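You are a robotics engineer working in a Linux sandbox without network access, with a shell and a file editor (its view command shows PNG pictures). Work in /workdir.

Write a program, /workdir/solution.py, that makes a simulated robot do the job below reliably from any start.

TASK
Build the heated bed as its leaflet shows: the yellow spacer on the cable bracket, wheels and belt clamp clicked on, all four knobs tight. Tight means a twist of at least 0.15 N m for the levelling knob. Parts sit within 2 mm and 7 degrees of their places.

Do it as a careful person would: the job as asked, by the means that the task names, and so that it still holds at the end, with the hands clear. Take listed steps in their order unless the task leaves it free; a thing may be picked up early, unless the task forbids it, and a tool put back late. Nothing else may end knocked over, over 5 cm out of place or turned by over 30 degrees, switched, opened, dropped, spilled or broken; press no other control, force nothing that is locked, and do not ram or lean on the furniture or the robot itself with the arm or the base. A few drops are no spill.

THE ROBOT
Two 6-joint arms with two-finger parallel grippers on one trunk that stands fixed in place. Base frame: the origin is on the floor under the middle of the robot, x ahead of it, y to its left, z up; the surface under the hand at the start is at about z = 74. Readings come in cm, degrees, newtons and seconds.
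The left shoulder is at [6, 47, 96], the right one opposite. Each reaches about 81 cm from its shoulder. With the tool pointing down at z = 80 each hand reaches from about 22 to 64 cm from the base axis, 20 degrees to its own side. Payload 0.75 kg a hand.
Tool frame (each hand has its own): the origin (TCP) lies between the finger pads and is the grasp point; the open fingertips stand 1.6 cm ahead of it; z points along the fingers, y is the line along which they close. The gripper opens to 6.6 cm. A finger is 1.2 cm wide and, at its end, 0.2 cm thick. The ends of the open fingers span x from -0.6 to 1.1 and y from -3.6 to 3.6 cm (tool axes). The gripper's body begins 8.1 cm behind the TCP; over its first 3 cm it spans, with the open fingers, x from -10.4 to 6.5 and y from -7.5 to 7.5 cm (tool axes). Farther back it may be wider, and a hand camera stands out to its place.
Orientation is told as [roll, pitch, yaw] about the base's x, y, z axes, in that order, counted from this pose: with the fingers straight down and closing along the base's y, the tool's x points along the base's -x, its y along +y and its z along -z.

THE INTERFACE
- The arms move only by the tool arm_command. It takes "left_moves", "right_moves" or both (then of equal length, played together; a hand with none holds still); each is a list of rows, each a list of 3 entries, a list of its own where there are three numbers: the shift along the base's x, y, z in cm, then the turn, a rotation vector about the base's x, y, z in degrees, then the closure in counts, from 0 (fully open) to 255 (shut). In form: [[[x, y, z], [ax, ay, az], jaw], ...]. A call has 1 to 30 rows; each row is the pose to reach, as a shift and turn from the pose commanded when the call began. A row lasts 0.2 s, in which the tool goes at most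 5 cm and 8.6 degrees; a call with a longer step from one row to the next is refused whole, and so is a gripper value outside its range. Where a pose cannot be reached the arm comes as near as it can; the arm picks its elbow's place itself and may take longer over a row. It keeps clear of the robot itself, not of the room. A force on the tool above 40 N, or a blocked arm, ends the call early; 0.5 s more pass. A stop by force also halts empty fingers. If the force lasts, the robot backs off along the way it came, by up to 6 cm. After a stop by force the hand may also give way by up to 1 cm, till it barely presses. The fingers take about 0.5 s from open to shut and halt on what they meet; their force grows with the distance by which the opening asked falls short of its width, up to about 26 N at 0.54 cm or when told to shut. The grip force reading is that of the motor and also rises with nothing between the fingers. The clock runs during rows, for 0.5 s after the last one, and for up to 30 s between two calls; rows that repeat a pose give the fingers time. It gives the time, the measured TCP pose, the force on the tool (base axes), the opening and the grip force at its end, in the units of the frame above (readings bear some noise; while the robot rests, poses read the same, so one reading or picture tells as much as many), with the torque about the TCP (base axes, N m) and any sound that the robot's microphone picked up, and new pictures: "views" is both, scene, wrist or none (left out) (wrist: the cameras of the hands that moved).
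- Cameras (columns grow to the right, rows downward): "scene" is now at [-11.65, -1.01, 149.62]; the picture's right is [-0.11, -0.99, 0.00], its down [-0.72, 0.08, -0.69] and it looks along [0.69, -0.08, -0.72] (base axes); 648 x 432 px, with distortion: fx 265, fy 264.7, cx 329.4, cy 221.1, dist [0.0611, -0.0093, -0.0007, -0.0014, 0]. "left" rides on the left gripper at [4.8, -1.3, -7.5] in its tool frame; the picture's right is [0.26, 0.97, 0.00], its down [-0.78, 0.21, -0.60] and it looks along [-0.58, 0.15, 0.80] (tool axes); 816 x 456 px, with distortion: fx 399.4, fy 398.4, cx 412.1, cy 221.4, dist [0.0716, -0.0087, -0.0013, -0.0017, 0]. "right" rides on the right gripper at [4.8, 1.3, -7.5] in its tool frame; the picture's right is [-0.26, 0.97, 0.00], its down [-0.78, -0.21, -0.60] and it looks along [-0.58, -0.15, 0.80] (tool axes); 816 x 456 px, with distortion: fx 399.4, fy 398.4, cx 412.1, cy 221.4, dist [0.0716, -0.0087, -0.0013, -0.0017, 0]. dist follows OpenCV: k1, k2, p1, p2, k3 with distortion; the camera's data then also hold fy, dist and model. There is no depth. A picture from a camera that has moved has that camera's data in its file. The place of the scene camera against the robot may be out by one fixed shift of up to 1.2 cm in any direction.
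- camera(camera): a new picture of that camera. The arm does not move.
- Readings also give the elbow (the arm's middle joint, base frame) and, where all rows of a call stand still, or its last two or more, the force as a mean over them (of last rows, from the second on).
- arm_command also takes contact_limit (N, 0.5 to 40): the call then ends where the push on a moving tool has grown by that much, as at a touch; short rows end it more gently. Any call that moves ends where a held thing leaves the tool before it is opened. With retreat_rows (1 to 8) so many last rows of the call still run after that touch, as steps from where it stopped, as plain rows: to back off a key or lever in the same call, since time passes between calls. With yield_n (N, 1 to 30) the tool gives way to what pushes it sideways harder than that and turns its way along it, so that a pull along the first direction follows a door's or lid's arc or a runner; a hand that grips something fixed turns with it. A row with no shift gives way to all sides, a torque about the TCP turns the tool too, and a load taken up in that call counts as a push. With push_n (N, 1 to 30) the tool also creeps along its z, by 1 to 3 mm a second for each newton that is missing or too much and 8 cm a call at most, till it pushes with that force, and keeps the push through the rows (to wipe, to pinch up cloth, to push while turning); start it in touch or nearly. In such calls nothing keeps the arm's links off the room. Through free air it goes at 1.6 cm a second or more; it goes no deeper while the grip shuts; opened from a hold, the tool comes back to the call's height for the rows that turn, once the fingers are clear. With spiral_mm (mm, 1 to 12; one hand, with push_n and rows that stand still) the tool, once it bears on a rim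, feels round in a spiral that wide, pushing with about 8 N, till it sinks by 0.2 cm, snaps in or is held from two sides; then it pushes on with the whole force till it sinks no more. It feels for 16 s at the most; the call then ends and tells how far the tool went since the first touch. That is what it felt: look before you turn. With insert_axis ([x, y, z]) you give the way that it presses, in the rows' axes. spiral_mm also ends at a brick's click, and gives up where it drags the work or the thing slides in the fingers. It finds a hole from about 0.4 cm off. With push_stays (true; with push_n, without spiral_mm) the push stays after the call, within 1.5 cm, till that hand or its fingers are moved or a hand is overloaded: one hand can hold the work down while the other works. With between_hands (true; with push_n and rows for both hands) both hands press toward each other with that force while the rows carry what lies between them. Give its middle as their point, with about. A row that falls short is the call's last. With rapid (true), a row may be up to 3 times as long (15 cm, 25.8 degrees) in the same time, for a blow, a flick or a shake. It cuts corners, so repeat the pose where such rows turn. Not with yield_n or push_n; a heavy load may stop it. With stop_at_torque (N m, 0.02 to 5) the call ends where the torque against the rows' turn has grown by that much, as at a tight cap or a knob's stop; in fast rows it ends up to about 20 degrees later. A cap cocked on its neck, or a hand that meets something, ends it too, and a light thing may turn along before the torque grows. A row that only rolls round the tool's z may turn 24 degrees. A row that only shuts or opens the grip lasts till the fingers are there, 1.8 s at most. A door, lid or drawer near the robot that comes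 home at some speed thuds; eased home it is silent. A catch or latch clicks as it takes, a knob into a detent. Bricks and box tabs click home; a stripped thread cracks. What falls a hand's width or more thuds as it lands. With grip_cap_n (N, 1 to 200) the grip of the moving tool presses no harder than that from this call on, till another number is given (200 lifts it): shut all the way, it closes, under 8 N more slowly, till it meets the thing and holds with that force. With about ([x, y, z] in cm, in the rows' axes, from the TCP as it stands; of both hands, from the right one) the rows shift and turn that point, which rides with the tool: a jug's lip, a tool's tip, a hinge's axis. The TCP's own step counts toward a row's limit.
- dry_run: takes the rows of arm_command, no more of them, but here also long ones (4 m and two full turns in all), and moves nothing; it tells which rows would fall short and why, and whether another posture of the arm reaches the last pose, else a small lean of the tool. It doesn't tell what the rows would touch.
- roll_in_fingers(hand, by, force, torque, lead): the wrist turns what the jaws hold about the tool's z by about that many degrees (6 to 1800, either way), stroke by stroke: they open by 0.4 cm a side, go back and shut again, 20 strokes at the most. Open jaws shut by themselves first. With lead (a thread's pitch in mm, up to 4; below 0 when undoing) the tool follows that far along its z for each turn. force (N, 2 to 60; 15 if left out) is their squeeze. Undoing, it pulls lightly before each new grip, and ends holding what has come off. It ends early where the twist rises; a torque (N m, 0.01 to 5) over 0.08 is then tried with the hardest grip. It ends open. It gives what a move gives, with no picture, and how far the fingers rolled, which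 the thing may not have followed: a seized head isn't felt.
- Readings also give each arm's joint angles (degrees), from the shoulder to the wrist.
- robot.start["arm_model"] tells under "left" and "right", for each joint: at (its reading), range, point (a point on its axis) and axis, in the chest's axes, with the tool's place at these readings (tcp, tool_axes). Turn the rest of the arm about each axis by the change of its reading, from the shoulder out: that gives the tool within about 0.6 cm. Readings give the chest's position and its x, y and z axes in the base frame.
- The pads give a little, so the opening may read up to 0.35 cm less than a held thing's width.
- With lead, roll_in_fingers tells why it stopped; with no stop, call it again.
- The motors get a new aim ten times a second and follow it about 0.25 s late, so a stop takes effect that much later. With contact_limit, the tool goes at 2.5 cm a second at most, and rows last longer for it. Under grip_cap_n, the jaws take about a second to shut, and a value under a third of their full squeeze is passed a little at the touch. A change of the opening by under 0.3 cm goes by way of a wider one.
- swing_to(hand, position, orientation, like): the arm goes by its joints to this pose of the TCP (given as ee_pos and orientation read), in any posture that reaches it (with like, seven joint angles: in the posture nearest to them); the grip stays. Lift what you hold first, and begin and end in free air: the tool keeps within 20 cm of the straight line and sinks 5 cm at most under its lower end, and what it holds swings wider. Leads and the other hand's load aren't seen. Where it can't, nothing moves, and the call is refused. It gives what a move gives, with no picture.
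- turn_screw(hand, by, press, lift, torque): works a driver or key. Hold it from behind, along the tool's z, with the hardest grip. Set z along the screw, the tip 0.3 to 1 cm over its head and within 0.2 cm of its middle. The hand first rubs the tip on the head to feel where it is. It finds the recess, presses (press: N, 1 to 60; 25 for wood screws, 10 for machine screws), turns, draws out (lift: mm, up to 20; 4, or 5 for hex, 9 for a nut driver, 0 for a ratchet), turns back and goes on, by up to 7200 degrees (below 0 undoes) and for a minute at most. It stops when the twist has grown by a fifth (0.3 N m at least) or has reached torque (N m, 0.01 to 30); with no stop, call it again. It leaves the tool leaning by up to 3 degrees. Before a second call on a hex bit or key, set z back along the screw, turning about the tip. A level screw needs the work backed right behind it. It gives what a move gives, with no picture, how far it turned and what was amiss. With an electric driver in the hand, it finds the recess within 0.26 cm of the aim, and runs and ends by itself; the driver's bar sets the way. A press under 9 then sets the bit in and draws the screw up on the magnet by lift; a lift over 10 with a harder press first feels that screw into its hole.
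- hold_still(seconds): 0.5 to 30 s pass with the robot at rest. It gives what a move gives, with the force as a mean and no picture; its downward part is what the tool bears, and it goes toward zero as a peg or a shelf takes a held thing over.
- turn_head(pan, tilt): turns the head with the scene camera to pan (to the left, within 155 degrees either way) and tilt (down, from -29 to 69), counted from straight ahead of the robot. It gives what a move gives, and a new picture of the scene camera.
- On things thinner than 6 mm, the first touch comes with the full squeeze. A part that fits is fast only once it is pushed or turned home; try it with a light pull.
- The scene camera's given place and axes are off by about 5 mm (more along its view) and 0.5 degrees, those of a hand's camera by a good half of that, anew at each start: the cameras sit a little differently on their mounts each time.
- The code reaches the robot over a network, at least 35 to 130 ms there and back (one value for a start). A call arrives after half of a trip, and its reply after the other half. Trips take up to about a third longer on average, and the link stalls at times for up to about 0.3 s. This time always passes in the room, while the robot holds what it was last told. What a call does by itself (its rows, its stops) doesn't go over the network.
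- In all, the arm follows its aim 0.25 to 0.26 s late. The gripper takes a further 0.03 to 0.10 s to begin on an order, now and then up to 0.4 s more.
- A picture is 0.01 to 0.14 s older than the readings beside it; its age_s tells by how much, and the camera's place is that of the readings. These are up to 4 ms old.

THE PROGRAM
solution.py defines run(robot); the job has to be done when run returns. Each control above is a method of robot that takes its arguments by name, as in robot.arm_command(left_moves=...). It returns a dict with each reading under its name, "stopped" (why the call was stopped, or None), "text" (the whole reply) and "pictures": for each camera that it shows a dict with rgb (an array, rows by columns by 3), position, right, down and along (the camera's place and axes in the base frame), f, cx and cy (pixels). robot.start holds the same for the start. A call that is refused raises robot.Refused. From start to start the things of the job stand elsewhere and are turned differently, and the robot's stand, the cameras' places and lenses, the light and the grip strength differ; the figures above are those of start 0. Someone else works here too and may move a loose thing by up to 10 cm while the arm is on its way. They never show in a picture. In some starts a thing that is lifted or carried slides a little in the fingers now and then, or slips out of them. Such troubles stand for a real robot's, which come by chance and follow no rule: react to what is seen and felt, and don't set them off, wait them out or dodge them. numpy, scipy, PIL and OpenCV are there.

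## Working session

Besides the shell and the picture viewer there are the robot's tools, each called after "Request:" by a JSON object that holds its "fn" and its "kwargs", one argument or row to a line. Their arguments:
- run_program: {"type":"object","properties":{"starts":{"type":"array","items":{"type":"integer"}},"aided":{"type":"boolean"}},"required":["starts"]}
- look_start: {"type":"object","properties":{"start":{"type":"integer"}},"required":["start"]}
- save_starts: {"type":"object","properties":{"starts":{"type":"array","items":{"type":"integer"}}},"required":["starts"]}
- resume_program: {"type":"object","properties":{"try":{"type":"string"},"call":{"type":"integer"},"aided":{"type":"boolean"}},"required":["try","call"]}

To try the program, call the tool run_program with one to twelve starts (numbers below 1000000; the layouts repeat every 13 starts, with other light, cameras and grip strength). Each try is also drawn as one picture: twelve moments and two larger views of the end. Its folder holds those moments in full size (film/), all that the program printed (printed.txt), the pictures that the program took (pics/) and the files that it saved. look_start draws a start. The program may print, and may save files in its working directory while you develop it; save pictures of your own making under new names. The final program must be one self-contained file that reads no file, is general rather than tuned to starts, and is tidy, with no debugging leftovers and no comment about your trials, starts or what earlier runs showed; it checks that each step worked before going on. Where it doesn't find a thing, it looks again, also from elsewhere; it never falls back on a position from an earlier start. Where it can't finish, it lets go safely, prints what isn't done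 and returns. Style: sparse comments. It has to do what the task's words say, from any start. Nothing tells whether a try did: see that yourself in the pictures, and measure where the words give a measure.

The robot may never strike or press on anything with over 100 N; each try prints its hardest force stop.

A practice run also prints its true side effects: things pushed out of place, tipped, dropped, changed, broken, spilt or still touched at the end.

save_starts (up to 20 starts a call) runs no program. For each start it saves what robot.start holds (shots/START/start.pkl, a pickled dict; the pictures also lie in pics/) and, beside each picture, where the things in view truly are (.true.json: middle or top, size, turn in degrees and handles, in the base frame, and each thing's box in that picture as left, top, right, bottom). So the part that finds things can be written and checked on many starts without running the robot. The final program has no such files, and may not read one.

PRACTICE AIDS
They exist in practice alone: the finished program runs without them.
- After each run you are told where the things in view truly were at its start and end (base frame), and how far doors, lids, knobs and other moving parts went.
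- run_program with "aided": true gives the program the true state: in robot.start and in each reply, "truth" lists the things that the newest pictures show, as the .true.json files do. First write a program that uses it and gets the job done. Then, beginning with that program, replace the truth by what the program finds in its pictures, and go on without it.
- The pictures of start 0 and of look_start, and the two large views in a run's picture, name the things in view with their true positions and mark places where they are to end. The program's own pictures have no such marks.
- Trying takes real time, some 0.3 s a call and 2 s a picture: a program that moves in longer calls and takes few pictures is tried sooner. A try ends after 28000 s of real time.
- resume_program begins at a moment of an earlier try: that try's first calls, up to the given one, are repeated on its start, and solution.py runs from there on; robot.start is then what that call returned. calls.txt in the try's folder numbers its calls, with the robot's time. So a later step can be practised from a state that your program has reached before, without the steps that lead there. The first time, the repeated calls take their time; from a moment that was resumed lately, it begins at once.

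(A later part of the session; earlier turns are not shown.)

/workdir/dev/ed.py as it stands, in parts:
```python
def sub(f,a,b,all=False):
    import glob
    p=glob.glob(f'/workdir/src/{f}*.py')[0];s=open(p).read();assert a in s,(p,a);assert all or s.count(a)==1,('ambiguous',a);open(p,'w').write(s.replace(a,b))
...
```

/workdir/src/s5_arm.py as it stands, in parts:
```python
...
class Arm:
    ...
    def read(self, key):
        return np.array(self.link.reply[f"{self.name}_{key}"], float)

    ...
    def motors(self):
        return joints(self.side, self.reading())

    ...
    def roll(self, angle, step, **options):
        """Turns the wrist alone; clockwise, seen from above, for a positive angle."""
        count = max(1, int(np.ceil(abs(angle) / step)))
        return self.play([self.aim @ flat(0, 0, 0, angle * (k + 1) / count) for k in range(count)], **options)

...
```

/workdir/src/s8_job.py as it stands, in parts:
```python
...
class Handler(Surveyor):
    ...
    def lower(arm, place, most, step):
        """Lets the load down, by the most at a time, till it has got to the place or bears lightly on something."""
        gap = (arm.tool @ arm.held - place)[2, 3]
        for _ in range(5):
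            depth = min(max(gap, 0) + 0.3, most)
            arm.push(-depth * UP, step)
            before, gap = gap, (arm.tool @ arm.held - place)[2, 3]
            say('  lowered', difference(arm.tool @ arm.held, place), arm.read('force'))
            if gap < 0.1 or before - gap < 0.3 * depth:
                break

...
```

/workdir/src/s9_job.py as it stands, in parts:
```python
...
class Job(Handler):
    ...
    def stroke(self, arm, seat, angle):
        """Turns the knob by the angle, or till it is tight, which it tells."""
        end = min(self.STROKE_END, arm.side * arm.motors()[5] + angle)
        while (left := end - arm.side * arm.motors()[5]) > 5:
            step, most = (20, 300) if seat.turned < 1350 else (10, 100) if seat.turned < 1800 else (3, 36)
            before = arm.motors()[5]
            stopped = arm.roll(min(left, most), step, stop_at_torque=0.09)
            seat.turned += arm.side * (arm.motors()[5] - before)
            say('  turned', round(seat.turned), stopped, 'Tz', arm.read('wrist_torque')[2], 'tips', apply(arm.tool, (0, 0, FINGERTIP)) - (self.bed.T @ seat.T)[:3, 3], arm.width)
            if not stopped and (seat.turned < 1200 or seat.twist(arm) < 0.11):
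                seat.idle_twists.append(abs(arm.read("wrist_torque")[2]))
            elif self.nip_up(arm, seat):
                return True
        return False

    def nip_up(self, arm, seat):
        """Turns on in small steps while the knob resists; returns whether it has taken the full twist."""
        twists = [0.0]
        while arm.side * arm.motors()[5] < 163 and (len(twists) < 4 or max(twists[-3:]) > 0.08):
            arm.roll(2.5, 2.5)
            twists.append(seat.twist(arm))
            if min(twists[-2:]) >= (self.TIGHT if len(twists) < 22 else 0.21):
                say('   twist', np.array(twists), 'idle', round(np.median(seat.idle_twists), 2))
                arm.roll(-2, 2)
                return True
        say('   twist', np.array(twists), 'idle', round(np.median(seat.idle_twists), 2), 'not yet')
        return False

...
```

```bash
cd /workdir; cp -r src dev/old/src_027; cd dev; cat ed.py; python3 - <<'EOF'
from ed import *
sub('s9','''        end = min(self.STROKE_END, arm.side * arm.motors()[5] + angle)
''','''        if seat.turned > 1800 and self.nip_up(arm, seat):
            return True
        end = min(self.STROKE_END, arm.side * arm.motors()[5] + angle)
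''')
sub('s9','''            arm.roll(2.5, 2.5)
''','''            arm.roll(2.5 if twists[-1] < self.TIGHT else 1.2, 2.5)
''')
sub('s8','''            if gap < 0.1 or before - gap < 0.3 * depth:
''','''            if gap < 0.1 or before - gap < 0.3 * depth or arm.read("force")[2] > 13:
''')
EOF
cd ..; cat src/s3_parts.py; cat dev/build.sh; cat dev/w.py; ls runs/027_start42 | grep -E "p52[0-9]"
```

```text
def sub(f,a,b,all=False):
    import glob
    p=glob.glob(f'/workdir/src/{f}*.py')[0];s=open(p).read();assert a in s,(p,a);assert all or s.count(a)==1,('ambiguous',a);open(p,'w').write(s.replace(a,b))
def between(f,a,b,new):
    import glob
    p=glob.glob(f'/workdir/src/{f}*.py')[0];s=open(p).read();i=s.index(a);j=s.index(b,i) if b else len(s);open(p,'w').write(s[:i]+new+s[j:])


# ---------------------------------------------------------------- the kit and the gripper

PLATE_HALF, PLATE_TOP, DECK, SCREW_TOP = 11.75, 0.3, 2.1, 3.6
SCREWS = np.array([(-8.5, 8.5), (8.5, 8.5), (8.5, -8.5), (-8.5, -8.5)])
STUDS = np.array([(-3.1, 4.0), (3.1, 4.0), (3.1, -4.0), (-3.1, -4.0)])
CARRIAGE_TOP, STUD_SHOULDER, STUD_TOP, PIN_TOP = 0.4, 1.1, 2.1, 1.1
FINGERTIP, PAD_MIDDLE, OPEN = 1.6, 0.35, 6.6
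WOOD, REST_TOP = (33, 0.35), 1.8


def plate_shape():
    """Its y axis points to the edge with the connector, which stands beside the first screw."""
    shape = Shape()
    shape.slab(rectangle(-PLATE_HALF, PLATE_HALF, -PLATE_HALF, PLATE_HALF), PLATE_TOP, 64)
    for screw in SCREWS:
        shape.rod(screw, 0.195, PLATE_TOP + 0.1, SCREW_TOP - 0.1, 12)
    connector = rectangle(-6.6, -5.0, 9.12, 10.12)
    shape.box(connector, PLATE_TOP, 0.92, 4, fine=True)
    shape.block(connector, 0.92, 1.12)
    lanes = np.linspace(7.084, -7.042, 25)
    for k, y in enumerate(lanes):
        for sign in (1, -1):
            shape.line((-9.8, y - 0.15 * sign, PLATE_TOP), (9.8, y - 0.15 * sign, PLATE_TOP), 12,
                       light=sign, fine=True)
        if k < 24:
            end = (-1) ** k
            shape.line((10.5 * end, lanes[k + 1], PLATE_TOP), (10.5 * end, y, PLATE_TOP), 3, light=end, fine=True)
            shape.line((10.2 * end, lanes[k + 1], PLATE_TOP), (10.2 * end, y, PLATE_TOP), 1, light=-end, fine=True)
    return shape


def carriage_shape():
    """The two pins stand on its y axis."""
    shape = Shape()
    arm = rounded((4.798, 3.104), SCREWS[1], 1.196, (3.893, 5.598))
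    mirrors = np.sign(SCREWS)
    shape.block(np.vstack([arm[[0, -1]] * mirror for mirror in mirrors]), 0, CARRIAGE_TOP)
    for mirror, screw, stud in zip(mirrors, SCREWS, STUDS):
        shape.block(arm * mirror, 0, CARRIAGE_TOP)
        shape.loop(arm[:2] * mirror, CARRIAGE_TOP, 12, closed=False)
        shape.loop(arm[1:-1] * mirror, CARRIAGE_TOP, 1, closed=False)
        shape.loop(arm[-2:] * mirror, CARRIAGE_TOP, 12, closed=False)
        shape.ring(screw, 0.25, CARRIAGE_TOP, 8, fine=True)
        shape.box(circle(stud, 0.52, 6, 30), CARRIAGE_TOP, STUD_SHOULDER, 2, fine=True)
        shape.rod(stud, 0.25, STUD_SHOULDER, STUD_TOP - 0.2, 4, fine=True)
        shape.ring(stud, 0.15, STUD_TOP, 6, fine=True)
    for sign in (1, -1):
        shape.loop(arm[0] * [[sign, 1], [sign, -1]], CARRIAGE_TOP, 20, closed=False)
        shape.loop(arm[-1] * [[1, sign], [-1, sign]], CARRIAGE_TOP, 24, closed=False)
        shape.rod((0, 1.1 * sign), 0.15, CARRIAGE_TOP, PIN_TOP - 0.1, 3, fine=True)
        shape.ring((0, 1.1 * sign), 0.1, PIN_TOP, 5, fine=True)
    return shape


def bracket_shape():
    """Its origin is the hole; mounted, its axes are those of the plate."""
    shape = Shape((-141, 0.48))
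    outline = np.vstack([rounded((1.4, 2.1), np.zeros(2), 1.0, (4.0, 0.1)), (4.0, 2.1)])
    shape.block(outline, 0, 0.3)
    shape.block(rectangle(1.6, 3.8, 2.1, 4.8), 0, 0.3)
    for z in (0, 0.3):
        shape.loop(outline[:2], z, 6, closed=False)
        shape.loop(outline[1:-2], z, 1, closed=False)
        shape.loop(outline[-3:], z, 7, closed=False)
        shape.line((2.0, 4.8, z), (3.4, 4.8, z), 3)
    shape.ring((0, 0), 0.225, 0.3, 10, fine=True)
    shape.loop(rectangle(1.86, 3.55, 0.55, 1.64), 0.3, 4)
    for x in (1.6, 3.4):
        shape.box(rectangle(x, x + 0.4, 2.2, 4.8), 0, 1.4, 3)
    return shape


def spacer_shape(height, colour):
    shape = Shape(colour)
    shape.rod((0, 0), 0.785, 0, height, 7)
    shape.ring((0, 0), 0.78, 0.04, 28)
    shape.ring((0, 0), 0.785, height - 0.01, 28)
    shape.ring((0, 0), 0.225, height - 0.01, 12, fine=True, light=-1)
    return shape


def wheel_shape():
    shape = Shape()
    shape.rod((0, 0), 1.19, 0.21, 0.79, 3)
    shape.block(circle((0, 0), 0.98, 20), 0, 1.0)
    for radius, z in ((0.98, 0), (1.19, 0.21), (1.19, 0.79), (0.98, 1.0)):
        shape.ring((0, 0), radius, z, 24, fine=radius < 1)
    shape.ring((0, 0), 0.757, 1.0, 32, light=1)
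    shape.ring((0, 0), 0.29, 1.0, 12, fine=True, light=-1)
    return shape


def clamp_shape():
    shape = Shape((122, 0.33))
    shape.box(rectangle(-0.7, 0.7, -1.8, 1.8), 0, 0.8, 5)
    for x in (-0.7, 0.13):
        shape.box(rectangle(x, x + 0.57, -1.8, 1.8), 0.8, 1.4, 5)
    return shape


def knob_shape():
    shape = Shape((3, 0.6))
    lobes = circle((0, 0), 2.25 + 0.13 * np.cos(np.arange(48) * np.pi / 2), 48)
    shape.loop(lobes, 1.4, 2)
    shape.loop(lobes, 0.3, 1)
    for first in (0, 4):
        shape.block(lobes[(np.arange(48) + 1 - first) % 8 < 3], 0.3, 1.4)
    shape.block(circle((0, 0), 0.9, 12), 0, 0.3)
    shape.ring((0, 0), 0.395, 1.4, 16, fine=True)
    shape.ring((0, 0), 0.235, 1.4, 12, fine=True, light=-1)
    return shape


def screw_shape():
    shape = Shape()
    shape.rod((0, 0), 0.195, PLATE_TOP, SCREW_TOP, 12)
    return shape


def finger_shape(width):
    wedge = ([(x, y, FINGERTIP) for x in (-0.08, 0.82) for y in (0, 0.2)]
             + [(x, y, -3.6) for x in (-2.05, 2.0) for y in (0.5, 2.2)])
    root = [(x, y, z) for x, z in ((2, -3.5), (-2.05, -3.5), (2.85, -4.5), (3.2, -5.5), (3, -6.8), (-3.3, -6.8))
            for y in (0.5 if x < 0 else 0.75, 2.3)]
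    shape = Shape()
    for sign in (1, -1):
        for points in (wedge, root):
            shape.solid([(x, sign * (y + width / 2), z) for x, y, z in points])
    return shape


def gripper_points(closed, opened):
    """Points on the fingers as they go from one opening to the other, and on the gripper's body."""
    fingers = [(0.37 + u * (0.45 + back * (0.23 if u > 0 else 0.38)), sign * y, FINGERTIP - back)
               for back in np.r_[np.arange(0, 3, 0.3), np.arange(3, 8.5, 0.7)]
               for u in np.linspace(-1, 1, 5) for sign in (1, -1)
               for y in np.linspace(closed / 2, opened / 2 + min(0.2 + 0.39 * back, 2.3), 6)]
    body = [(x, y, z) for x in np.linspace(-10.4, 6.5, 22) for y in np.linspace(-7.5, 7.5, 20)
            for z in (-8.1, -9.5, -11, -13) if z == -8.1 or x in (-10.4, 6.5) or abs(y) == 7.5]
    camera = [(x, y, -7.0) for x in (3.5, 4.5, 5.5, 6.5) for y in np.linspace(-3.5, 3.5, 9)]
    return np.array(fingers + body + camera)


class Pinch:
    """Where a part is gripped, in its own frame.

    The fingertips come to the point, the tool faces one of the headings, and the part lies at pad on the tool's x.
    """

    def __init__(self, width, headings, point=(0, 0, 0.45), pad=PAD_MIDDLE):
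        self.width, self.headings, self.point, self.pad = width, headings, np.array(point, float), pad

    def hold(self, facing, lean):
        """The tool's pose in the part's frame."""
        R = rot_z(facing) @ rot_y(-lean) @ TOOL_DOWN
        rise = 0.4 * np.cos(np.radians(lean)) + 0.35 * abs(np.sin(np.radians(lean)))
        return pose(self.point + rise * UP - R @ [self.pad, 0, FINGERTIP - 0.4], R)

    def opening(self, skew=0):
        return min(OPEN, self.width + 1.8 + abs(skew) / 30)


class Kind:
    """A sort of part. It looks the same after a turn by the period (0: any turn).

    It is mounted with its first pinch, by a tool that leans by no more than the given angle.
    """

    def __init__(self, name, shape, period, lean, *pinches):
        self.name, self.shape, self.period, self.lean, self.pinches = name, shape, period, lean, pinches
        self.corners = np.vstack(shape.corners)
        self.height = self.corners[:, 2].max()
        self.middle = (self.corners.min(axis=0) + self.corners.max(axis=0)) / 2
        self.radius = norm((self.corners - self.middle)[:, :2], axis=1).max()


PLATE = plate_shape()
ALL_ROUND = range(0, 360, 15)
BRACKET = Kind("bracket", bracket_shape(), 360, 25,
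               Pinch(2.2, (90, 270), (2.7, 3.3, 0.45)), Pinch(2.6, (0, 180), (1.8, 3.5, 0.5)))
SHORT_SPACER = Kind("yellow spacer", spacer_shape(1.5, (47, 0.6)), 0, 15, Pinch(1.6, ALL_ROUND))
TALL_SPACER = Kind("orange spacer", spacer_shape(1.8, (16, 0.6)), 0, 15, Pinch(1.6, ALL_ROUND))
CARRIAGE = Kind("carriage", carriage_shape(), 180, 10, Pinch(2.5, (0, 180), (0, 0, CARRIAGE_TOP + 0.15)))
WHEEL = Kind("wheel", wheel_shape(), 0, 15, Pinch(2.35, ALL_ROUND, (0, 0, 0.35)))
CLAMP = Kind("belt clamp", clamp_shape(), 180, 15, Pinch(1.4, (90, 270)), Pinch(3.6, (0, 180)))
KNOB = Kind("knob", knob_shape(), 30, 0, Pinch(4.65, range(15, 360, 30), pad=0.05))
SCREW = Kind("screw", screw_shape(), 0, 20, Pinch(0.4, ALL_ROUND, (0, 0, SCREW_TOP - 0.7)))
KINDS = (BRACKET, SHORT_SPACER, TALL_SPACER, CARRIAGE, WHEEL, CLAMP, KNOB)
#!/bin/bash
cd /workdir; cat src/s*.py dev/harness.py $(for f in "$@"; do echo dev/$f.py; done) > solution.py; python3 -m py_compile solution.py
def main(robot): _run(robot)
p522_right.png
p526_left.png
```

```bash
cd /workdir; cat src/s1_geom.py src/s2_shape.py src/s4_vision.py src/s6_calib.py; cat dev/harness.py
```

```text
"""Assembles the heated bed: bracket, spacers, carriage, wheels, belt clamp, knobs.

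Units are cm and degrees. Poses are 4x4 matrices in the base frame.
"""
import copy
import itertools

import cv2
import numpy as np
from scipy.optimize import least_squares
from scipy.spatial import ConvexHull
from scipy.spatial.transform import Rotation

# ---------------------------------------------------------------- geometry

UP = np.array([0.0, 0.0, 1.0])
TOOL_DOWN = np.diag([-1.0, 1.0, -1.0])
norm = np.linalg.norm
inv = np.linalg.inv


def turn(vector):
    return cv2.Rodrigues(np.radians(np.asarray(vector, float)))[0]


def turn_of(R):
    return Rotation.from_matrix(R).as_rotvec(degrees=True)


def rot_y(angle):
    c, s = np.cos(np.radians(angle)), np.sin(np.radians(angle))
    return np.array([[c, 0, s], [0, 1, 0], [-s, 0, c]])


def rot_z(angle):
    c, s = np.cos(np.radians(angle)), np.sin(np.radians(angle))
    return np.array([[c, -s, 0], [s, c, 0], [0, 0, 1]])


def pose(position=(0, 0, 0), R=None):
    T = np.eye(4)
    T[:3, 3] = position
    if R is not None:
        T[:3, :3] = R
    return T


def flat(x, y, z, yaw=0.0):
    return pose((x, y, z), rot_z(yaw))


def apply(T, points):
    return np.asarray(points, float) @ T[:3, :3].T + T[:3, 3]


def shifted(T, shift):
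    return pose(T[:3, 3] + shift, T[:3, :3])


def nudged(T, delta):
    """T shifted by delta[:3] and turned about its own origin by delta[3:]."""
    return pose(T[:3, 3] + delta[:3], turn(delta[3:]) @ T[:3, :3])


def difference(A, B):
    return np.r_[A[:3, 3] - B[:3, 3], turn_of(A[:3, :3] @ B[:3, :3].T)]


def heading(v):
    return float(np.degrees(np.arctan2(v[1], v[0])))


def yaw_of(T):
    return heading(T[:3, 0])


def tilt_of(T):
    return float(np.degrees(np.arccos(np.clip(T[2, 2], -1, 1))))


def wrap(angle, period=360.0):
    return (angle + period / 2) % period - period / 2


def unit(v):
    return v / np.maximum(norm(v, axis=-1, keepdims=True), 1e-9)


def onto(a, b):
    """The least rotation that takes direction a to direction b."""
    axis = np.cross(a, b)
    return turn(unit(axis) * np.degrees(np.arctan2(norm(axis), a @ b)))


# ---------------------------------------------------------------- kinematics

UPPER_ARM, FOREARM, HAND, ELBOW_OFFSET = 30.59, 30.0, 19.975, 11.22
REACH = 59.6
TABLE, CRUISE = 74.0, 83.0


def shoulder(side):
    """side is 1 for the right arm and -1 for the left one."""
    return np.array([6.0, -47.0 * side, 96.0])


def chain(side, q):
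    """Tool pose, and a point on each joint's axis with that axis."""
    base = shoulder(side)
    A = rot_z(side * q[0])
    elbow = base + (A @ rot_y(q[1] + ELBOW_OFFSET))[:, 2] * UPPER_ARM
    B = A @ rot_y(q[1] + q[2])
    wrist = elbow + B[:, 2] * FOREARM
    C = B @ rot_z(side * q[3])
    R = C @ rot_y(q[4]) @ rot_z(side * q[5])
    points = np.array([base, base, elbow, wrist, wrist, wrist])
    axes = np.array([side * UP, A[:, 1], A[:, 1], side * B[:, 2], C[:, 1], side * R[:, 2]])
    return pose(wrist + R[:, 2] * HAND, R), points, axes


def forward(side, q):
    return chain(side, q)[0]


def stretch(side, T):
    return norm(T[:3, 3] - T[:3, 2] * HAND - shoulder(side))


def joints(side, T):
    w = T[:3, 3] - T[:3, 2] * HAND - shoulder(side)
    d = np.clip(norm(w), 1.0, UPPER_ARM + FOREARM - 1e-3)
    bend = np.degrees(np.arccos((d * d - UPPER_ARM ** 2 - FOREARM ** 2) / (2 * UPPER_ARM * FOREARM)))
    rise = np.degrees(np.arccos(w[2] / norm(w))
                      - np.arccos((d * d + UPPER_ARM ** 2 - FOREARM ** 2) / (2 * UPPER_ARM * d)))
    W = (rot_z(heading(w)) @ rot_y(rise + bend)).T @ T[:3, :3]
    return np.array([side * heading(w), rise - ELBOW_OFFSET, bend + ELBOW_OFFSET, side * heading(W[:, 2]),
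                     np.degrees(np.arccos(W[2, 2])), side * heading([-W[2, 0], W[2, 1]])])


# ---------------------------------------------------------------- shapes

def hull_planes(points):
    planes = ConvexHull(np.asarray(points, float)).equations
    return planes[np.unique(planes.round(4), axis=0, return_index=True)[1]]


def circle(centre, radius, count, start=0.0, sweep=360.0):
    closed = abs(sweep) >= 360
    a = np.radians(start + np.linspace(0, sweep, count, endpoint=not closed))
    return np.c_[centre[0] + radius * np.cos(a), centre[1] + radius * np.sin(a)]


def rectangle(x0, x1, y0, y1):
    return np.array([[x0, y0], [x1, y0], [x1, y1], [x0, y1]], float)


def rounded(before, centre, radius, after):
    """The outline from one corner round a disc, anticlockwise, to another corner."""
    first, last = (heading(p - centre) + sign * np.degrees(np.arccos(radius / norm(p - centre)))
                   for p, sign in ((np.array(before), 1), (np.array(after), -1)))
    return np.vstack([before, circle(centre, radius, 9, first, (last - first) % 360), after])


class Shape:
    """Edge samples that a camera can match, and convex solids that hide them.

    A sample holds: point (3), tangent (3), lighter side (1 left of the tangent seen from
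    above, -1 right, 0 unknown), and whether it is fine detail. A colour is a hue and a saturation.
    """

    def __init__(self, colour=None):
        self.colour = colour
        self.samples = np.zeros((0, 8))
        self.rods, self.rim = [], np.zeros((0, 8))
        self.corners, self.solids = [], []

    def solid(self, corners):
        self.corners.append(np.asarray(corners, float))
        self.solids.append(hull_planes(corners))

    def add(self, points, tangents, light=0, fine=False):
        rows = np.zeros((len(points), 8))
        rows[:, :3], rows[:, 3:6], rows[:, 6], rows[:, 7] = points, tangents, light, fine
        self.samples = np.vstack([self.samples, rows])

    def line(self, a, b, count, **kind):
        a, b = np.asarray(a, float), np.asarray(b, float)
        self.add(a + np.outer((np.arange(count) + 0.5) / count, b - a), unit(b - a), **kind)

    def loop(self, corners, z, count, closed=True, **kind):
        corners = np.c_[corners, np.full(len(corners), z)]
        for k in range(len(corners) - (not closed)):
            self.line(corners[k], corners[(k + 1) % len(corners)], count, **kind)

    def ring(self, centre, radius, z, count, start=0.0, sweep=360.0, **kind):
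        rim = circle(centre, radius, count, start, sweep)
        out = unit(rim - centre)
        self.add(np.c_[rim, np.full(count, z)], np.c_[-out[:, 1], out[:, 0], np.zeros(count)], **kind)

    def block(self, corners, z0, z1):
        self.solid([(x, y, z) for x, y in corners for z in (z0, z1)])

    def box(self, corners, z0, z1, count, **kind):
        self.block(corners, z0, z1)
        self.loop(corners, z0, count, **kind)
        self.loop(corners, z1, count, **kind)
        for x, y in corners:
            self.line((x, y, z0), (x, y, z1), max(2, count // 2), **kind)

    def rod(self, centre, radius, z0, z1, count, fine=False):
        self.block(circle(centre, radius, 20), z0, z1)
        self.rods.append((centre[0], centre[1], radius, z0, z1, count, fine))

    def slab(self, corners, top, count):
        """A dark slab, of whose sides only the outline shows: the top edge, or the foot where the side is seen."""
        edges = Shape()
        edges.loop(corners, top, count, light=-1)
        self.block(corners, 0, top)
        self.rim = edges.samples

    def joined(self, other, T):
        """This shape with another one that stands upright on it at T."""
        both = Shape()
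        rows = other.samples.copy()
        rows[:, :3], rows[:, 3:6] = apply(T, rows[:, :3]), rows[:, 3:6] @ T[:3, :3].T
        both.samples, both.rim = np.vstack([self.samples, rows]), self.rim
        both.rods = self.rods + [(*apply(T, (x, y, 0))[:2], radius, z0 + T[2, 3], z1 + T[2, 3], count, fine)
                                 for x, y, radius, z0, z1, count, fine in other.rods]
        both.corners = self.corners + [apply(T, corners) for corners in other.corners]
        both.solids = self.solids + [planes @ inv(T) for planes in other.solids]
        return both

    def seen_from(self, eye):
        """All samples, with the outlines that the slab and the rods have from the eye."""
        rim = self.rim.copy()
        rim[:, 2] *= np.cross(rim[:, 3:6], eye - rim[:, :3])[:, 2] > 0
        rows = [rim, self.samples]
        for x, y, radius, z0, z1, count, fine in self.rods:
            away = np.array([eye[0] - x, eye[1] - y])
            half = np.degrees(np.arccos(min(1.0, radius / max(norm(away), 1e-6))))
            for px, py in circle((x, y), radius, 2, heading(away) - half, 2 * half):
                row = np.tile([px, py, 0, 0, 0, 1, 0, fine], (count, 1))
                row[:, 2] = z0 + (z1 - z0) * (np.arange(count) + 0.5) / count
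                rows.append(row)
        return np.vstack(rows)


def hidden(eye, points, solids, margin):
    """Which points have one of the solids, grown by the margin, between them and the eye."""
    rays = points - eye
    covered = np.zeros(len(points), bool)
    for planes in solids:
        rate = rays @ planes[:, :3].T
        gap = margin - planes[:, :3] @ eye - planes[:, 3]
        along = gap / np.where(np.abs(rate) < 1e-9, 1e-9, rate)
        enter = np.where(rate <= -1e-9, along, 0.0).max(axis=1)
        leave = np.where(rate > -1e-9, along, 1.0).min(axis=1)
        covered |= (enter < leave) & (enter < 1)
    return covered


# ---------------------------------------------------------------- pictures

class View:
    """An undistorted picture, the camera's pose, and the solids known to stand in its way."""

    def __init__(self, picture, camera=None, screens=()):
        rgb = np.asarray(picture["rgb"])[:, :, :3].astype(np.float32) / 255
        self.K = np.array([[picture["f"], 0, picture["cx"]],
                           [0, picture.get("fy", picture["f"]), picture["cy"]], [0, 0, 1]])
        self.size = rgb.shape[1], rgb.shape[0]
        dist = np.asarray(picture.get("dist", np.zeros(5)), float)
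        u, v = cv2.initUndistortRectifyMap(self.K, dist, None, self.K, self.size, cv2.CV_32FC1)
        self.rgb = np.clip(cv2.remap(rgb, u, v, cv2.INTER_CUBIC, borderMode=cv2.BORDER_REPLICATE), 0, 1)
        self.valid = (u > 2) & (v > 2) & (u < self.size[0] - 3) & (v < self.size[1] - 3)
        self.lab = cv2.GaussianBlur(cv2.cvtColor(self.rgb, cv2.COLOR_RGB2Lab), (0, 0), 0.7)
        self.camera = stated_pose(picture) if camera is None else camera
        self.screens = list(screens)
        self.slopes, self.tints, self.outlines = {}, {}, False

    @property
    def eye(self):
        return self.camera[:3, 3]

    def local(self, points):
        return (points - self.eye) @ self.camera[:3, :3]

    def project(self, points):
        p = self.local(np.asarray(points, float))
        return p[..., :2] / np.maximum(p[..., 2:], 0.5) * self.K[[0, 1], [0, 1]] + self.K[:2, 2]

    def cast(self, pixels, z):
        """Where the rays through these pixels meet the level z."""
        p = (np.asarray(pixels, float) - self.K[:2, 2]) / self.K[[0, 1], [0, 1]]
        rays = np.concatenate([p, np.ones_like(p[..., :1])], axis=-1) @ self.camera[:3, :3].T
        return self.eye + rays * (z - self.eye[2]) / np.minimum(rays[..., 2:], -1e-3)

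    def within(self, pixels):
        u, v = np.moveaxis(np.rint(pixels).astype(int), -1, 0)
        inside = (u >= 0) & (v >= 0) & (u < self.size[0]) & (v < self.size[1])
        return inside & self.valid[v * inside, u * inside]

    def shows(self, points, others=()):
        points = np.atleast_2d(np.asarray(points, float))
        clear = self.within(self.project(points)) & (self.local(points)[:, 2] > 1)
        for shape, T, margin in [*self.screens, *others]:
            back = inv(T)
            clear[clear] = ~hidden(apply(back, self.eye), apply(back, points[clear]), shape.solids, margin)
        return clear

    def chroma(self):
        """Hue and saturation as a complex number for each pixel, with the colour cast taken out."""
        if None not in self.tints:
            rgb = cv2.GaussianBlur(self.rgb, (0, 0), 0.7)
            some = rgb[::4, ::4].reshape(-1, 3)
            grey = some[(np.ptp(some, axis=1) < 0.22 * some.max(axis=1)) & (some.max(axis=1) > 0.25)]
            if len(grey) > 200:
                rgb = rgb * np.median(grey.mean(axis=1, keepdims=True) / grey, axis=0)
            self.tints[None] = rgb @ np.exp(2j * np.pi / 3 * np.arange(3)).astype(np.complex64) / (rgb.max(axis=2) + 0.08)
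        return self.tints[None]

    def tint(self, colour):
        """How much each pixel has of the colour, from 0 to 1."""
        if colour not in self.tints:
            share = self.chroma() * np.complex64(np.exp(-1j * np.radians(colour[0])) / colour[1])
            self.tints[colour] = np.clip(1.6 * (share.real - 1.5 * np.abs(share.imag)) - 0.2, 0, 1)
        return self.tints[colour]

    def tinted(self, shape):
        """The view in which a coloured shape is matched by its outline alone."""
        if shape.colour is None:
            return self
        view = copy.copy(self)
        view.lab, view.slopes, view.outlines = self.tint(shape.colour)[..., None] * np.float32([30, 0, 0]), {}, True
        return view

    def slope(self, blur):
        """Colour gradients, scaled so that a step gives about its height."""
        if blur not in self.slopes:
            soft = cv2.GaussianBlur(self.lab, (0, 0), blur) * float(1.25 * np.hypot(blur, 1.0))
            self.slopes[blur] = np.stack([cv2.Sobel(soft, cv2.CV_32F, 1, 0, ksize=1),
                                          cv2.Sobel(soft, cv2.CV_32F, 0, 1, ksize=1)], axis=2)
        return self.slopes[blur]


def stated_pose(picture):
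    axes = np.array([picture["right"], picture["down"], picture["along"]], float).T
    u, _, vt = np.linalg.svd(axes)
    return pose(picture["position"], u @ vt)


def sample(image, pixels):
    pixels = pixels.astype(np.float32)
    return cv2.remap(image, pixels[..., 0], pixels[..., 1], cv2.INTER_LINEAR, borderMode=cv2.BORDER_REPLICATE)


def edges_in(view, shape, T, others=(), fine=True):
    """The shape's visible samples: rows of its table, points, pixels, normals and lighter sides."""
    eye = apply(inv(T), view.eye)
    rows = shape.seen_from(eye)
    index = np.flatnonzero(fine | (rows[:, 7] == 0))
    index = index[view.shows(apply(T, rows[index, :3]), others)]
    index = index[~hidden(eye, rows[index, :3], shape.solids, -0.02)]
    points = apply(T, rows[index, :3])
    pixels = view.project(points)
    along = view.project(points + 0.01 * rows[index, 3:6] @ T[:3, :3].T) - pixels
    normals = unit(np.c_[along[:, 1], -along[:, 0]])
    light = rows[index, 6]
    if not view.outlines:
        return index, points, pixels, normals, light
    ahead, behind = (hidden(eye, apply(inv(T), view.cast(pixels + step * normals, T[2, 3] - 4)), shape.solids, 0)
                     for step in (1.5, -1.5))
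    return [column[ahead != behind] for column in (index, points, pixels, normals, ahead * 2.0 - 1)]


def strength(change, light):
    """How well a colour change across an edge fits it, from 0 to 1."""
    height = np.where(light == 0, norm(change, axis=-1), np.maximum(change[..., 0] * light, 0))
    return height ** 2 / (height ** 2 + 4.0 ** 2), height


def edge_peaks(view, pixels, normals, light, span):
    """Offsets along each normal at which the picture has an edge, and how clear each one is."""
    steps = np.arange(-span - 1, span + 1.01, 0.5)
    line = pixels[:, None] + steps[None, :, None] * normals[:, None]
    side = normals[:, None, ::-1] * [1, -1]
    profile = sum(sample(view.lab, line + k * side) for k in (-1.5, 0, 1.5)) / 3
    clear, height = strength(3.0 * (profile[:, 2:] - profile[:, :-2]), light[:, None])
    before, here, after = height[:, :-2], height[:, 1:-1], height[:, 2:]
    peak = (here > before) & (here >= after) & (here > 1.2)
    offsets = steps[2:-2] + 0.25 * (before - after) / np.minimum(before - 2 * here + after, -1e-6) * peak
    return offsets, peak * clear[:, 1:-1] * np.sqrt(here / np.maximum(height.max(axis=1, keepdims=True), 1e-6))


def nearest_peak(offsets, clear, expected, width):
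    score = clear * np.exp(-0.5 * ((offsets - expected[:, None]) / width) ** 2)
    best = score.argmax(axis=1)
    rows = np.arange(len(best))
    return offsets[rows, best], score[rows, best]


def pixel_rates(view, points, normals, pivot):
    """Pixels moved along the normals per cm of shift and per degree of turn about the pivot."""
    p = view.local(points)
    n = normals * view.K[[0, 1], [0, 1]] / p[:, 2:]
    push = np.c_[n, -(n * p[:, :2]).sum(axis=1) / p[:, 2]] @ view.camera[:3, :3].T
    return np.c_[push, np.radians(np.cross(points - pivot, push))]


def belief(shift, angle, axes=None):
    """Information matrix of a pose known to within these spreads along and about the axes."""
    frame = np.kron(np.eye(2), np.eye(3) if axes is None else axes)
    spread = np.r_[np.broadcast_to(shift, 3), np.broadcast_to(angle, 3)]
    return frame @ np.diag(spread ** -2.0) @ frame.T


class Fit:
    """A fitted pose, the share of the visible edges that match, and what the picture adds to the prior."""

    def __init__(self, T, match=0.0, count=0, information=np.zeros((6, 6))):
        self.T, self.match, self.count, self.information = T, match, count, information


def fit(view, shape, T, prior, mean=None, spans=(6, 3, 2, 2), others=()):
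    """Moves the shape from T until its edges lie on those of the picture."""
    mean = T if mean is None else mean
    for span in spans:
        _, points, pixels, normals, light = edges_in(view, shape, T, others, fine=span <= 3)
        if len(points) < 8:
            return Fit(T)
        offsets, clear = edge_peaks(view, pixels, normals, light, span + 1)
        rates = pixel_rates(view, points, normals, T[:3, 3])
        away, delta = difference(T, mean), np.zeros(6)
        for width in span * np.array([0.8, 0.6, 0.5, 0.4, 0.4]):
            found, weight = nearest_peak(offsets, clear, rates @ delta, width)
            scale = 1 / (0.15 * span) ** 2 / (1 + weight.sum() / 12)
            information = scale * (rates.T * weight) @ rates
            delta = np.linalg.solve(information + prior, scale * (rates.T * weight) @ found - prior @ away)
        T = nudged(T, delta)
    return Fit(T, float(weight.mean()), len(points), information)


def sweep(view, shape, starts, shifts, blur, others=(), fine=False, most=160):
    """Scores every start pose under every shift; returns (score, pose) of each start's best, best first."""
    slope, best = view.slope(blur), []
    for T in starts:
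        _, points, _, normals, light = edges_in(view, shape, T, others, fine)
        if len(points) < 8:
            continue
        some = np.linspace(0, len(points) - 1, min(most, len(points))).astype(int)
        pixels = view.project(points[some][None] + shifts[:, None])
        inside = view.within(pixels)
        u, v = np.moveaxis(np.rint(pixels).astype(int), -1, 0) * inside
        g, n = slope[v, u], normals[some].astype(np.float32)
        across = g[:, :, 0] * n[:, :1] + g[:, :, 1] * n[:, 1:]
        along = norm(g[:, :, 0] * n[:, 1:] - g[:, :, 1] * n[:, :1], axis=-1)
        height = np.maximum(strength(across, light[some])[1] - along, 0)
        score = (inside * height / (height + 10.0)).mean(axis=1)
        best.append((float(score.max()), shifted(T, shifts[score.argmax()])))
    return sorted(best, key=lambda item: -item[0])


def grid(radius, step, axes=np.eye(3)[:2]):
    ticks = np.arange(-int(radius / step), int(radius / step) + 1) * step
    flat_grid = np.array(list(itertools.product(ticks, ticks)))
    return flat_grid[norm(flat_grid, axis=1) <= radius + 1e-6] @ axes


def search(view, shape, starts, shifts, blur, prior, mean=None, others=()):
    """The best fit from the first start pose or from the best place of a sweep."""
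    rough = view.tinted(shape)
    swept = [T for _, T in sweep(rough, shape, starts, shifts, blur, others)[:1]]
    tries = [(starts[0], (3, 2, 2))] + [(T, (2.5 * blur + 3, 4, 3, 2, 2)) for T in starts[:1] + swept]
    best = max((fit(rough, shape, T, prior, mean, spans, others) for T, spans in tries), key=lambda found: found.match)
    if rough is not view and best.count:
        sharp = fit(view, shape, best.T, prior, mean, (2, 1.5, 1.5), others)
        best = Fit(sharp.T, min(sharp.match, 1.7 * best.match), sharp.count)
    return best


# ---------------------------------------------------------------- calibration

CALIBRATION_SPREAD = np.r_[1.5, 0.4, 0.4, 3, 3, 3, [0.4] * 3, [0.4] * 3, 0.3, 0.3, 0.15]


def plate_in_scene(view):
    starts = [flat(x, y, TABLE, yaw) for x in (30, 42, 54) for y in (-12, 0, 12) for yaw in range(0, 90, 6)]
    found = sweep(view, PLATE, starts, grid(8.5, 0.7), 2.0, most=64)
    return fit(view, PLATE, found[0][1], belief([3, 3, 0.5], [0.5, 0.5, 10]), spans=(5, 4, 4)) if found else Fit(None)


def by_connector(view, T):
    """The plate's pose turned by quarters until the white connector is in its place, or None."""
    top = [(x, y, 0.95) for x in np.linspace(-6.35, -5.25, 6) for y in (9.35, 9.62, 9.9)]
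    beside = [(x, y, PLATE_TOP) for x in (-4.0, -3.4, -2.8) for y in (9.0, 10.2)]
    for yaw in range(0, 360, 90):
        P = T @ flat(0, 0, 0, yaw)
        points = apply(P, top + beside)
        light = sample(view.lab[..., 0], view.project(points)[None])[0]
        contrast = np.percentile(light[:len(top)], 30) - np.median(light[len(top):])
        if view.shows(points).all() and contrast > 16:
            return P
    return None


def fit_plate(view, tool, guess, spread):
    """The plate near the guess, seen from a hand whose wrist may be off by the spread, in degrees."""
    wrist = tool @ pose((0, 0, -HAND))
    tilts = grid(spread, 2.0, np.eye(2))
    starts = [wrist @ pose(R=turn([*tilt, roll])) @ inv(wrist) @ guess
              for tilt in tilts for roll in np.linspace(-0.8, 0.8, 3 + 2 * (spread > 4)) * spread]
    prior, best = belief(1 + spread / 4, 1 + spread / 2), Fit(guess)
    for _, T in sweep(view, PLATE, starts, grid(1.6, 0.32), 3.0, most=80)[:8]:
        found = fit(view, PLATE, T, prior, guess, (8, 5, 4, 3, 2, 2, 1.5))
        best = max(best, found, key=lambda item: item.match)
        if best.match > 0.6:
            break
    return best


def solve_calibration(arms, sights, plate):
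    """Joint offsets, camera mounts and base shifts that bring all sights of the plate together."""
    def residuals(x):
        T = nudged(plate, np.r_[x[0], x[1], 0, 0, 0, x[2]])
        errors = [x[:3] / 3]
        for k, arm in enumerate(arms):
            arm.calibrate(x[3 + 15 * k:18 + 15 * k])
            errors.append(arm.calibration / CALIBRATION_SPREAD)
        for arm, q, seen, weight in sights:
            errors.append(weight @ difference(inv(arm.tool_at(q) @ arm.mount) @ T, seen))
        return np.concatenate(errors)

    start = np.concatenate([np.zeros(3)] + [arm.calibration for arm in arms])
    x = least_squares(residuals, start, loss="soft_l1", f_scale=1.5, max_nfev=25).x
    errors = norm(residuals(x)[len(x):].reshape(-1, 6), axis=1)
    return nudged(plate, np.r_[x[0], x[1], 0, 0, 0, x[2]]), errors


def sight_of(arm, view, found):
    spread = inv(found.information + belief(2, 5)) + np.diag(np.square([0.02] * 3 + [0.08] * 3))
    frame = np.kron(np.eye(2), view.camera[:3, :3].T)
    weight = np.linalg.cholesky(inv(frame @ spread @ frame.T)).T
    return arm, arm.motors(), inv(view.camera) @ found.T, weight


# ---- dev harness
_run=run
import pickle,time,json
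np.set_printoptions(suppress=True,precision=2,linewidth=200)
LOG=[]
def say(*a): print(f'[{len(LOG)}]',*a,file=open('out.txt','a'))
class Logged:
    def __init__(s,robot): s.r=robot;s.start=robot.start;s.Refused=robot.Refused
    def __getattr__(s,name):
        def f(**kw):
            r=getattr(s.r,name)(**kw)
            LOG.append(dict(name=name,kw=kw,r={k:v for k,v in r.items() if k!='pictures'},pics={c:{k:v for k,v in p.items() if k!='rgb'} for c,p in r.get('pictures',{}).items()}))
            if r.get('stopped'): say('STOPPED',name,str(r['stopped'])[:110])
            for c,p in r.get('pictures',{}).items(): cv2.imwrite(f'p{len(LOG)-1:03d}_{c}.png',p['rgb'][:,:,::-1])
            return r
        return f
_look=Arm.look
def _look2(self):
    v=_look(self);LOG[-1].update(camera=v.camera,tool=self.tool,calibration=self.calibration.copy(),mount=self.mount);return v
Arm.look=_look2
def save(): pickle.dump(LOG,open('log.pkl','wb'))
def extra(reply):
    return ' | '.join(l for l in reply['text'].split('\n') if not l.startswith(('left_','right_','chest','head pan','t:','left joints','right joints')))
def truth_of(link,name): return [t for t in link.reply.get('truth',[]) if name in t['name']]
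def state(arm,tag,T=None):
    say(tag,'t',arm.link.reply['t'],'tool',arm.tool[:3,3],'' if T is None else f'err {difference(arm.tool,T)}','F',arm.read('force'),'T',arm.read('wrist_torque'),'w',arm.width,extra(arm.link.reply))
def run(robot):
    pickle.dump(robot.start,open('start.pkl','wb'))
    try: main(Logged(robot))
    finally: save()
_search=search
def search(view,shape,starts,shifts,blur,prior,mean=None,others=()):
    f=_search(view,shape,starts,shifts,blur,prior,mean,others)
    if hasattr(view,'n'): LOG[view.n].setdefault('fits',[]).append((f.T,f.match,f.count)+tuple(a.astype(np.float32) for a in edges_in(view,shape,f.T,others)[2:4]))
    return f
def _look3(self):
    v=_look2(self);v.n=len(LOG)-1;return v
Arm.look=_look3
```

```bash
cd /workdir; dev/build.sh w; df -h /workdir | tail -1; du -sh runs
```

```text
/dev/vda        252G  9.3G   72G  12% /
7.9G	runs
```

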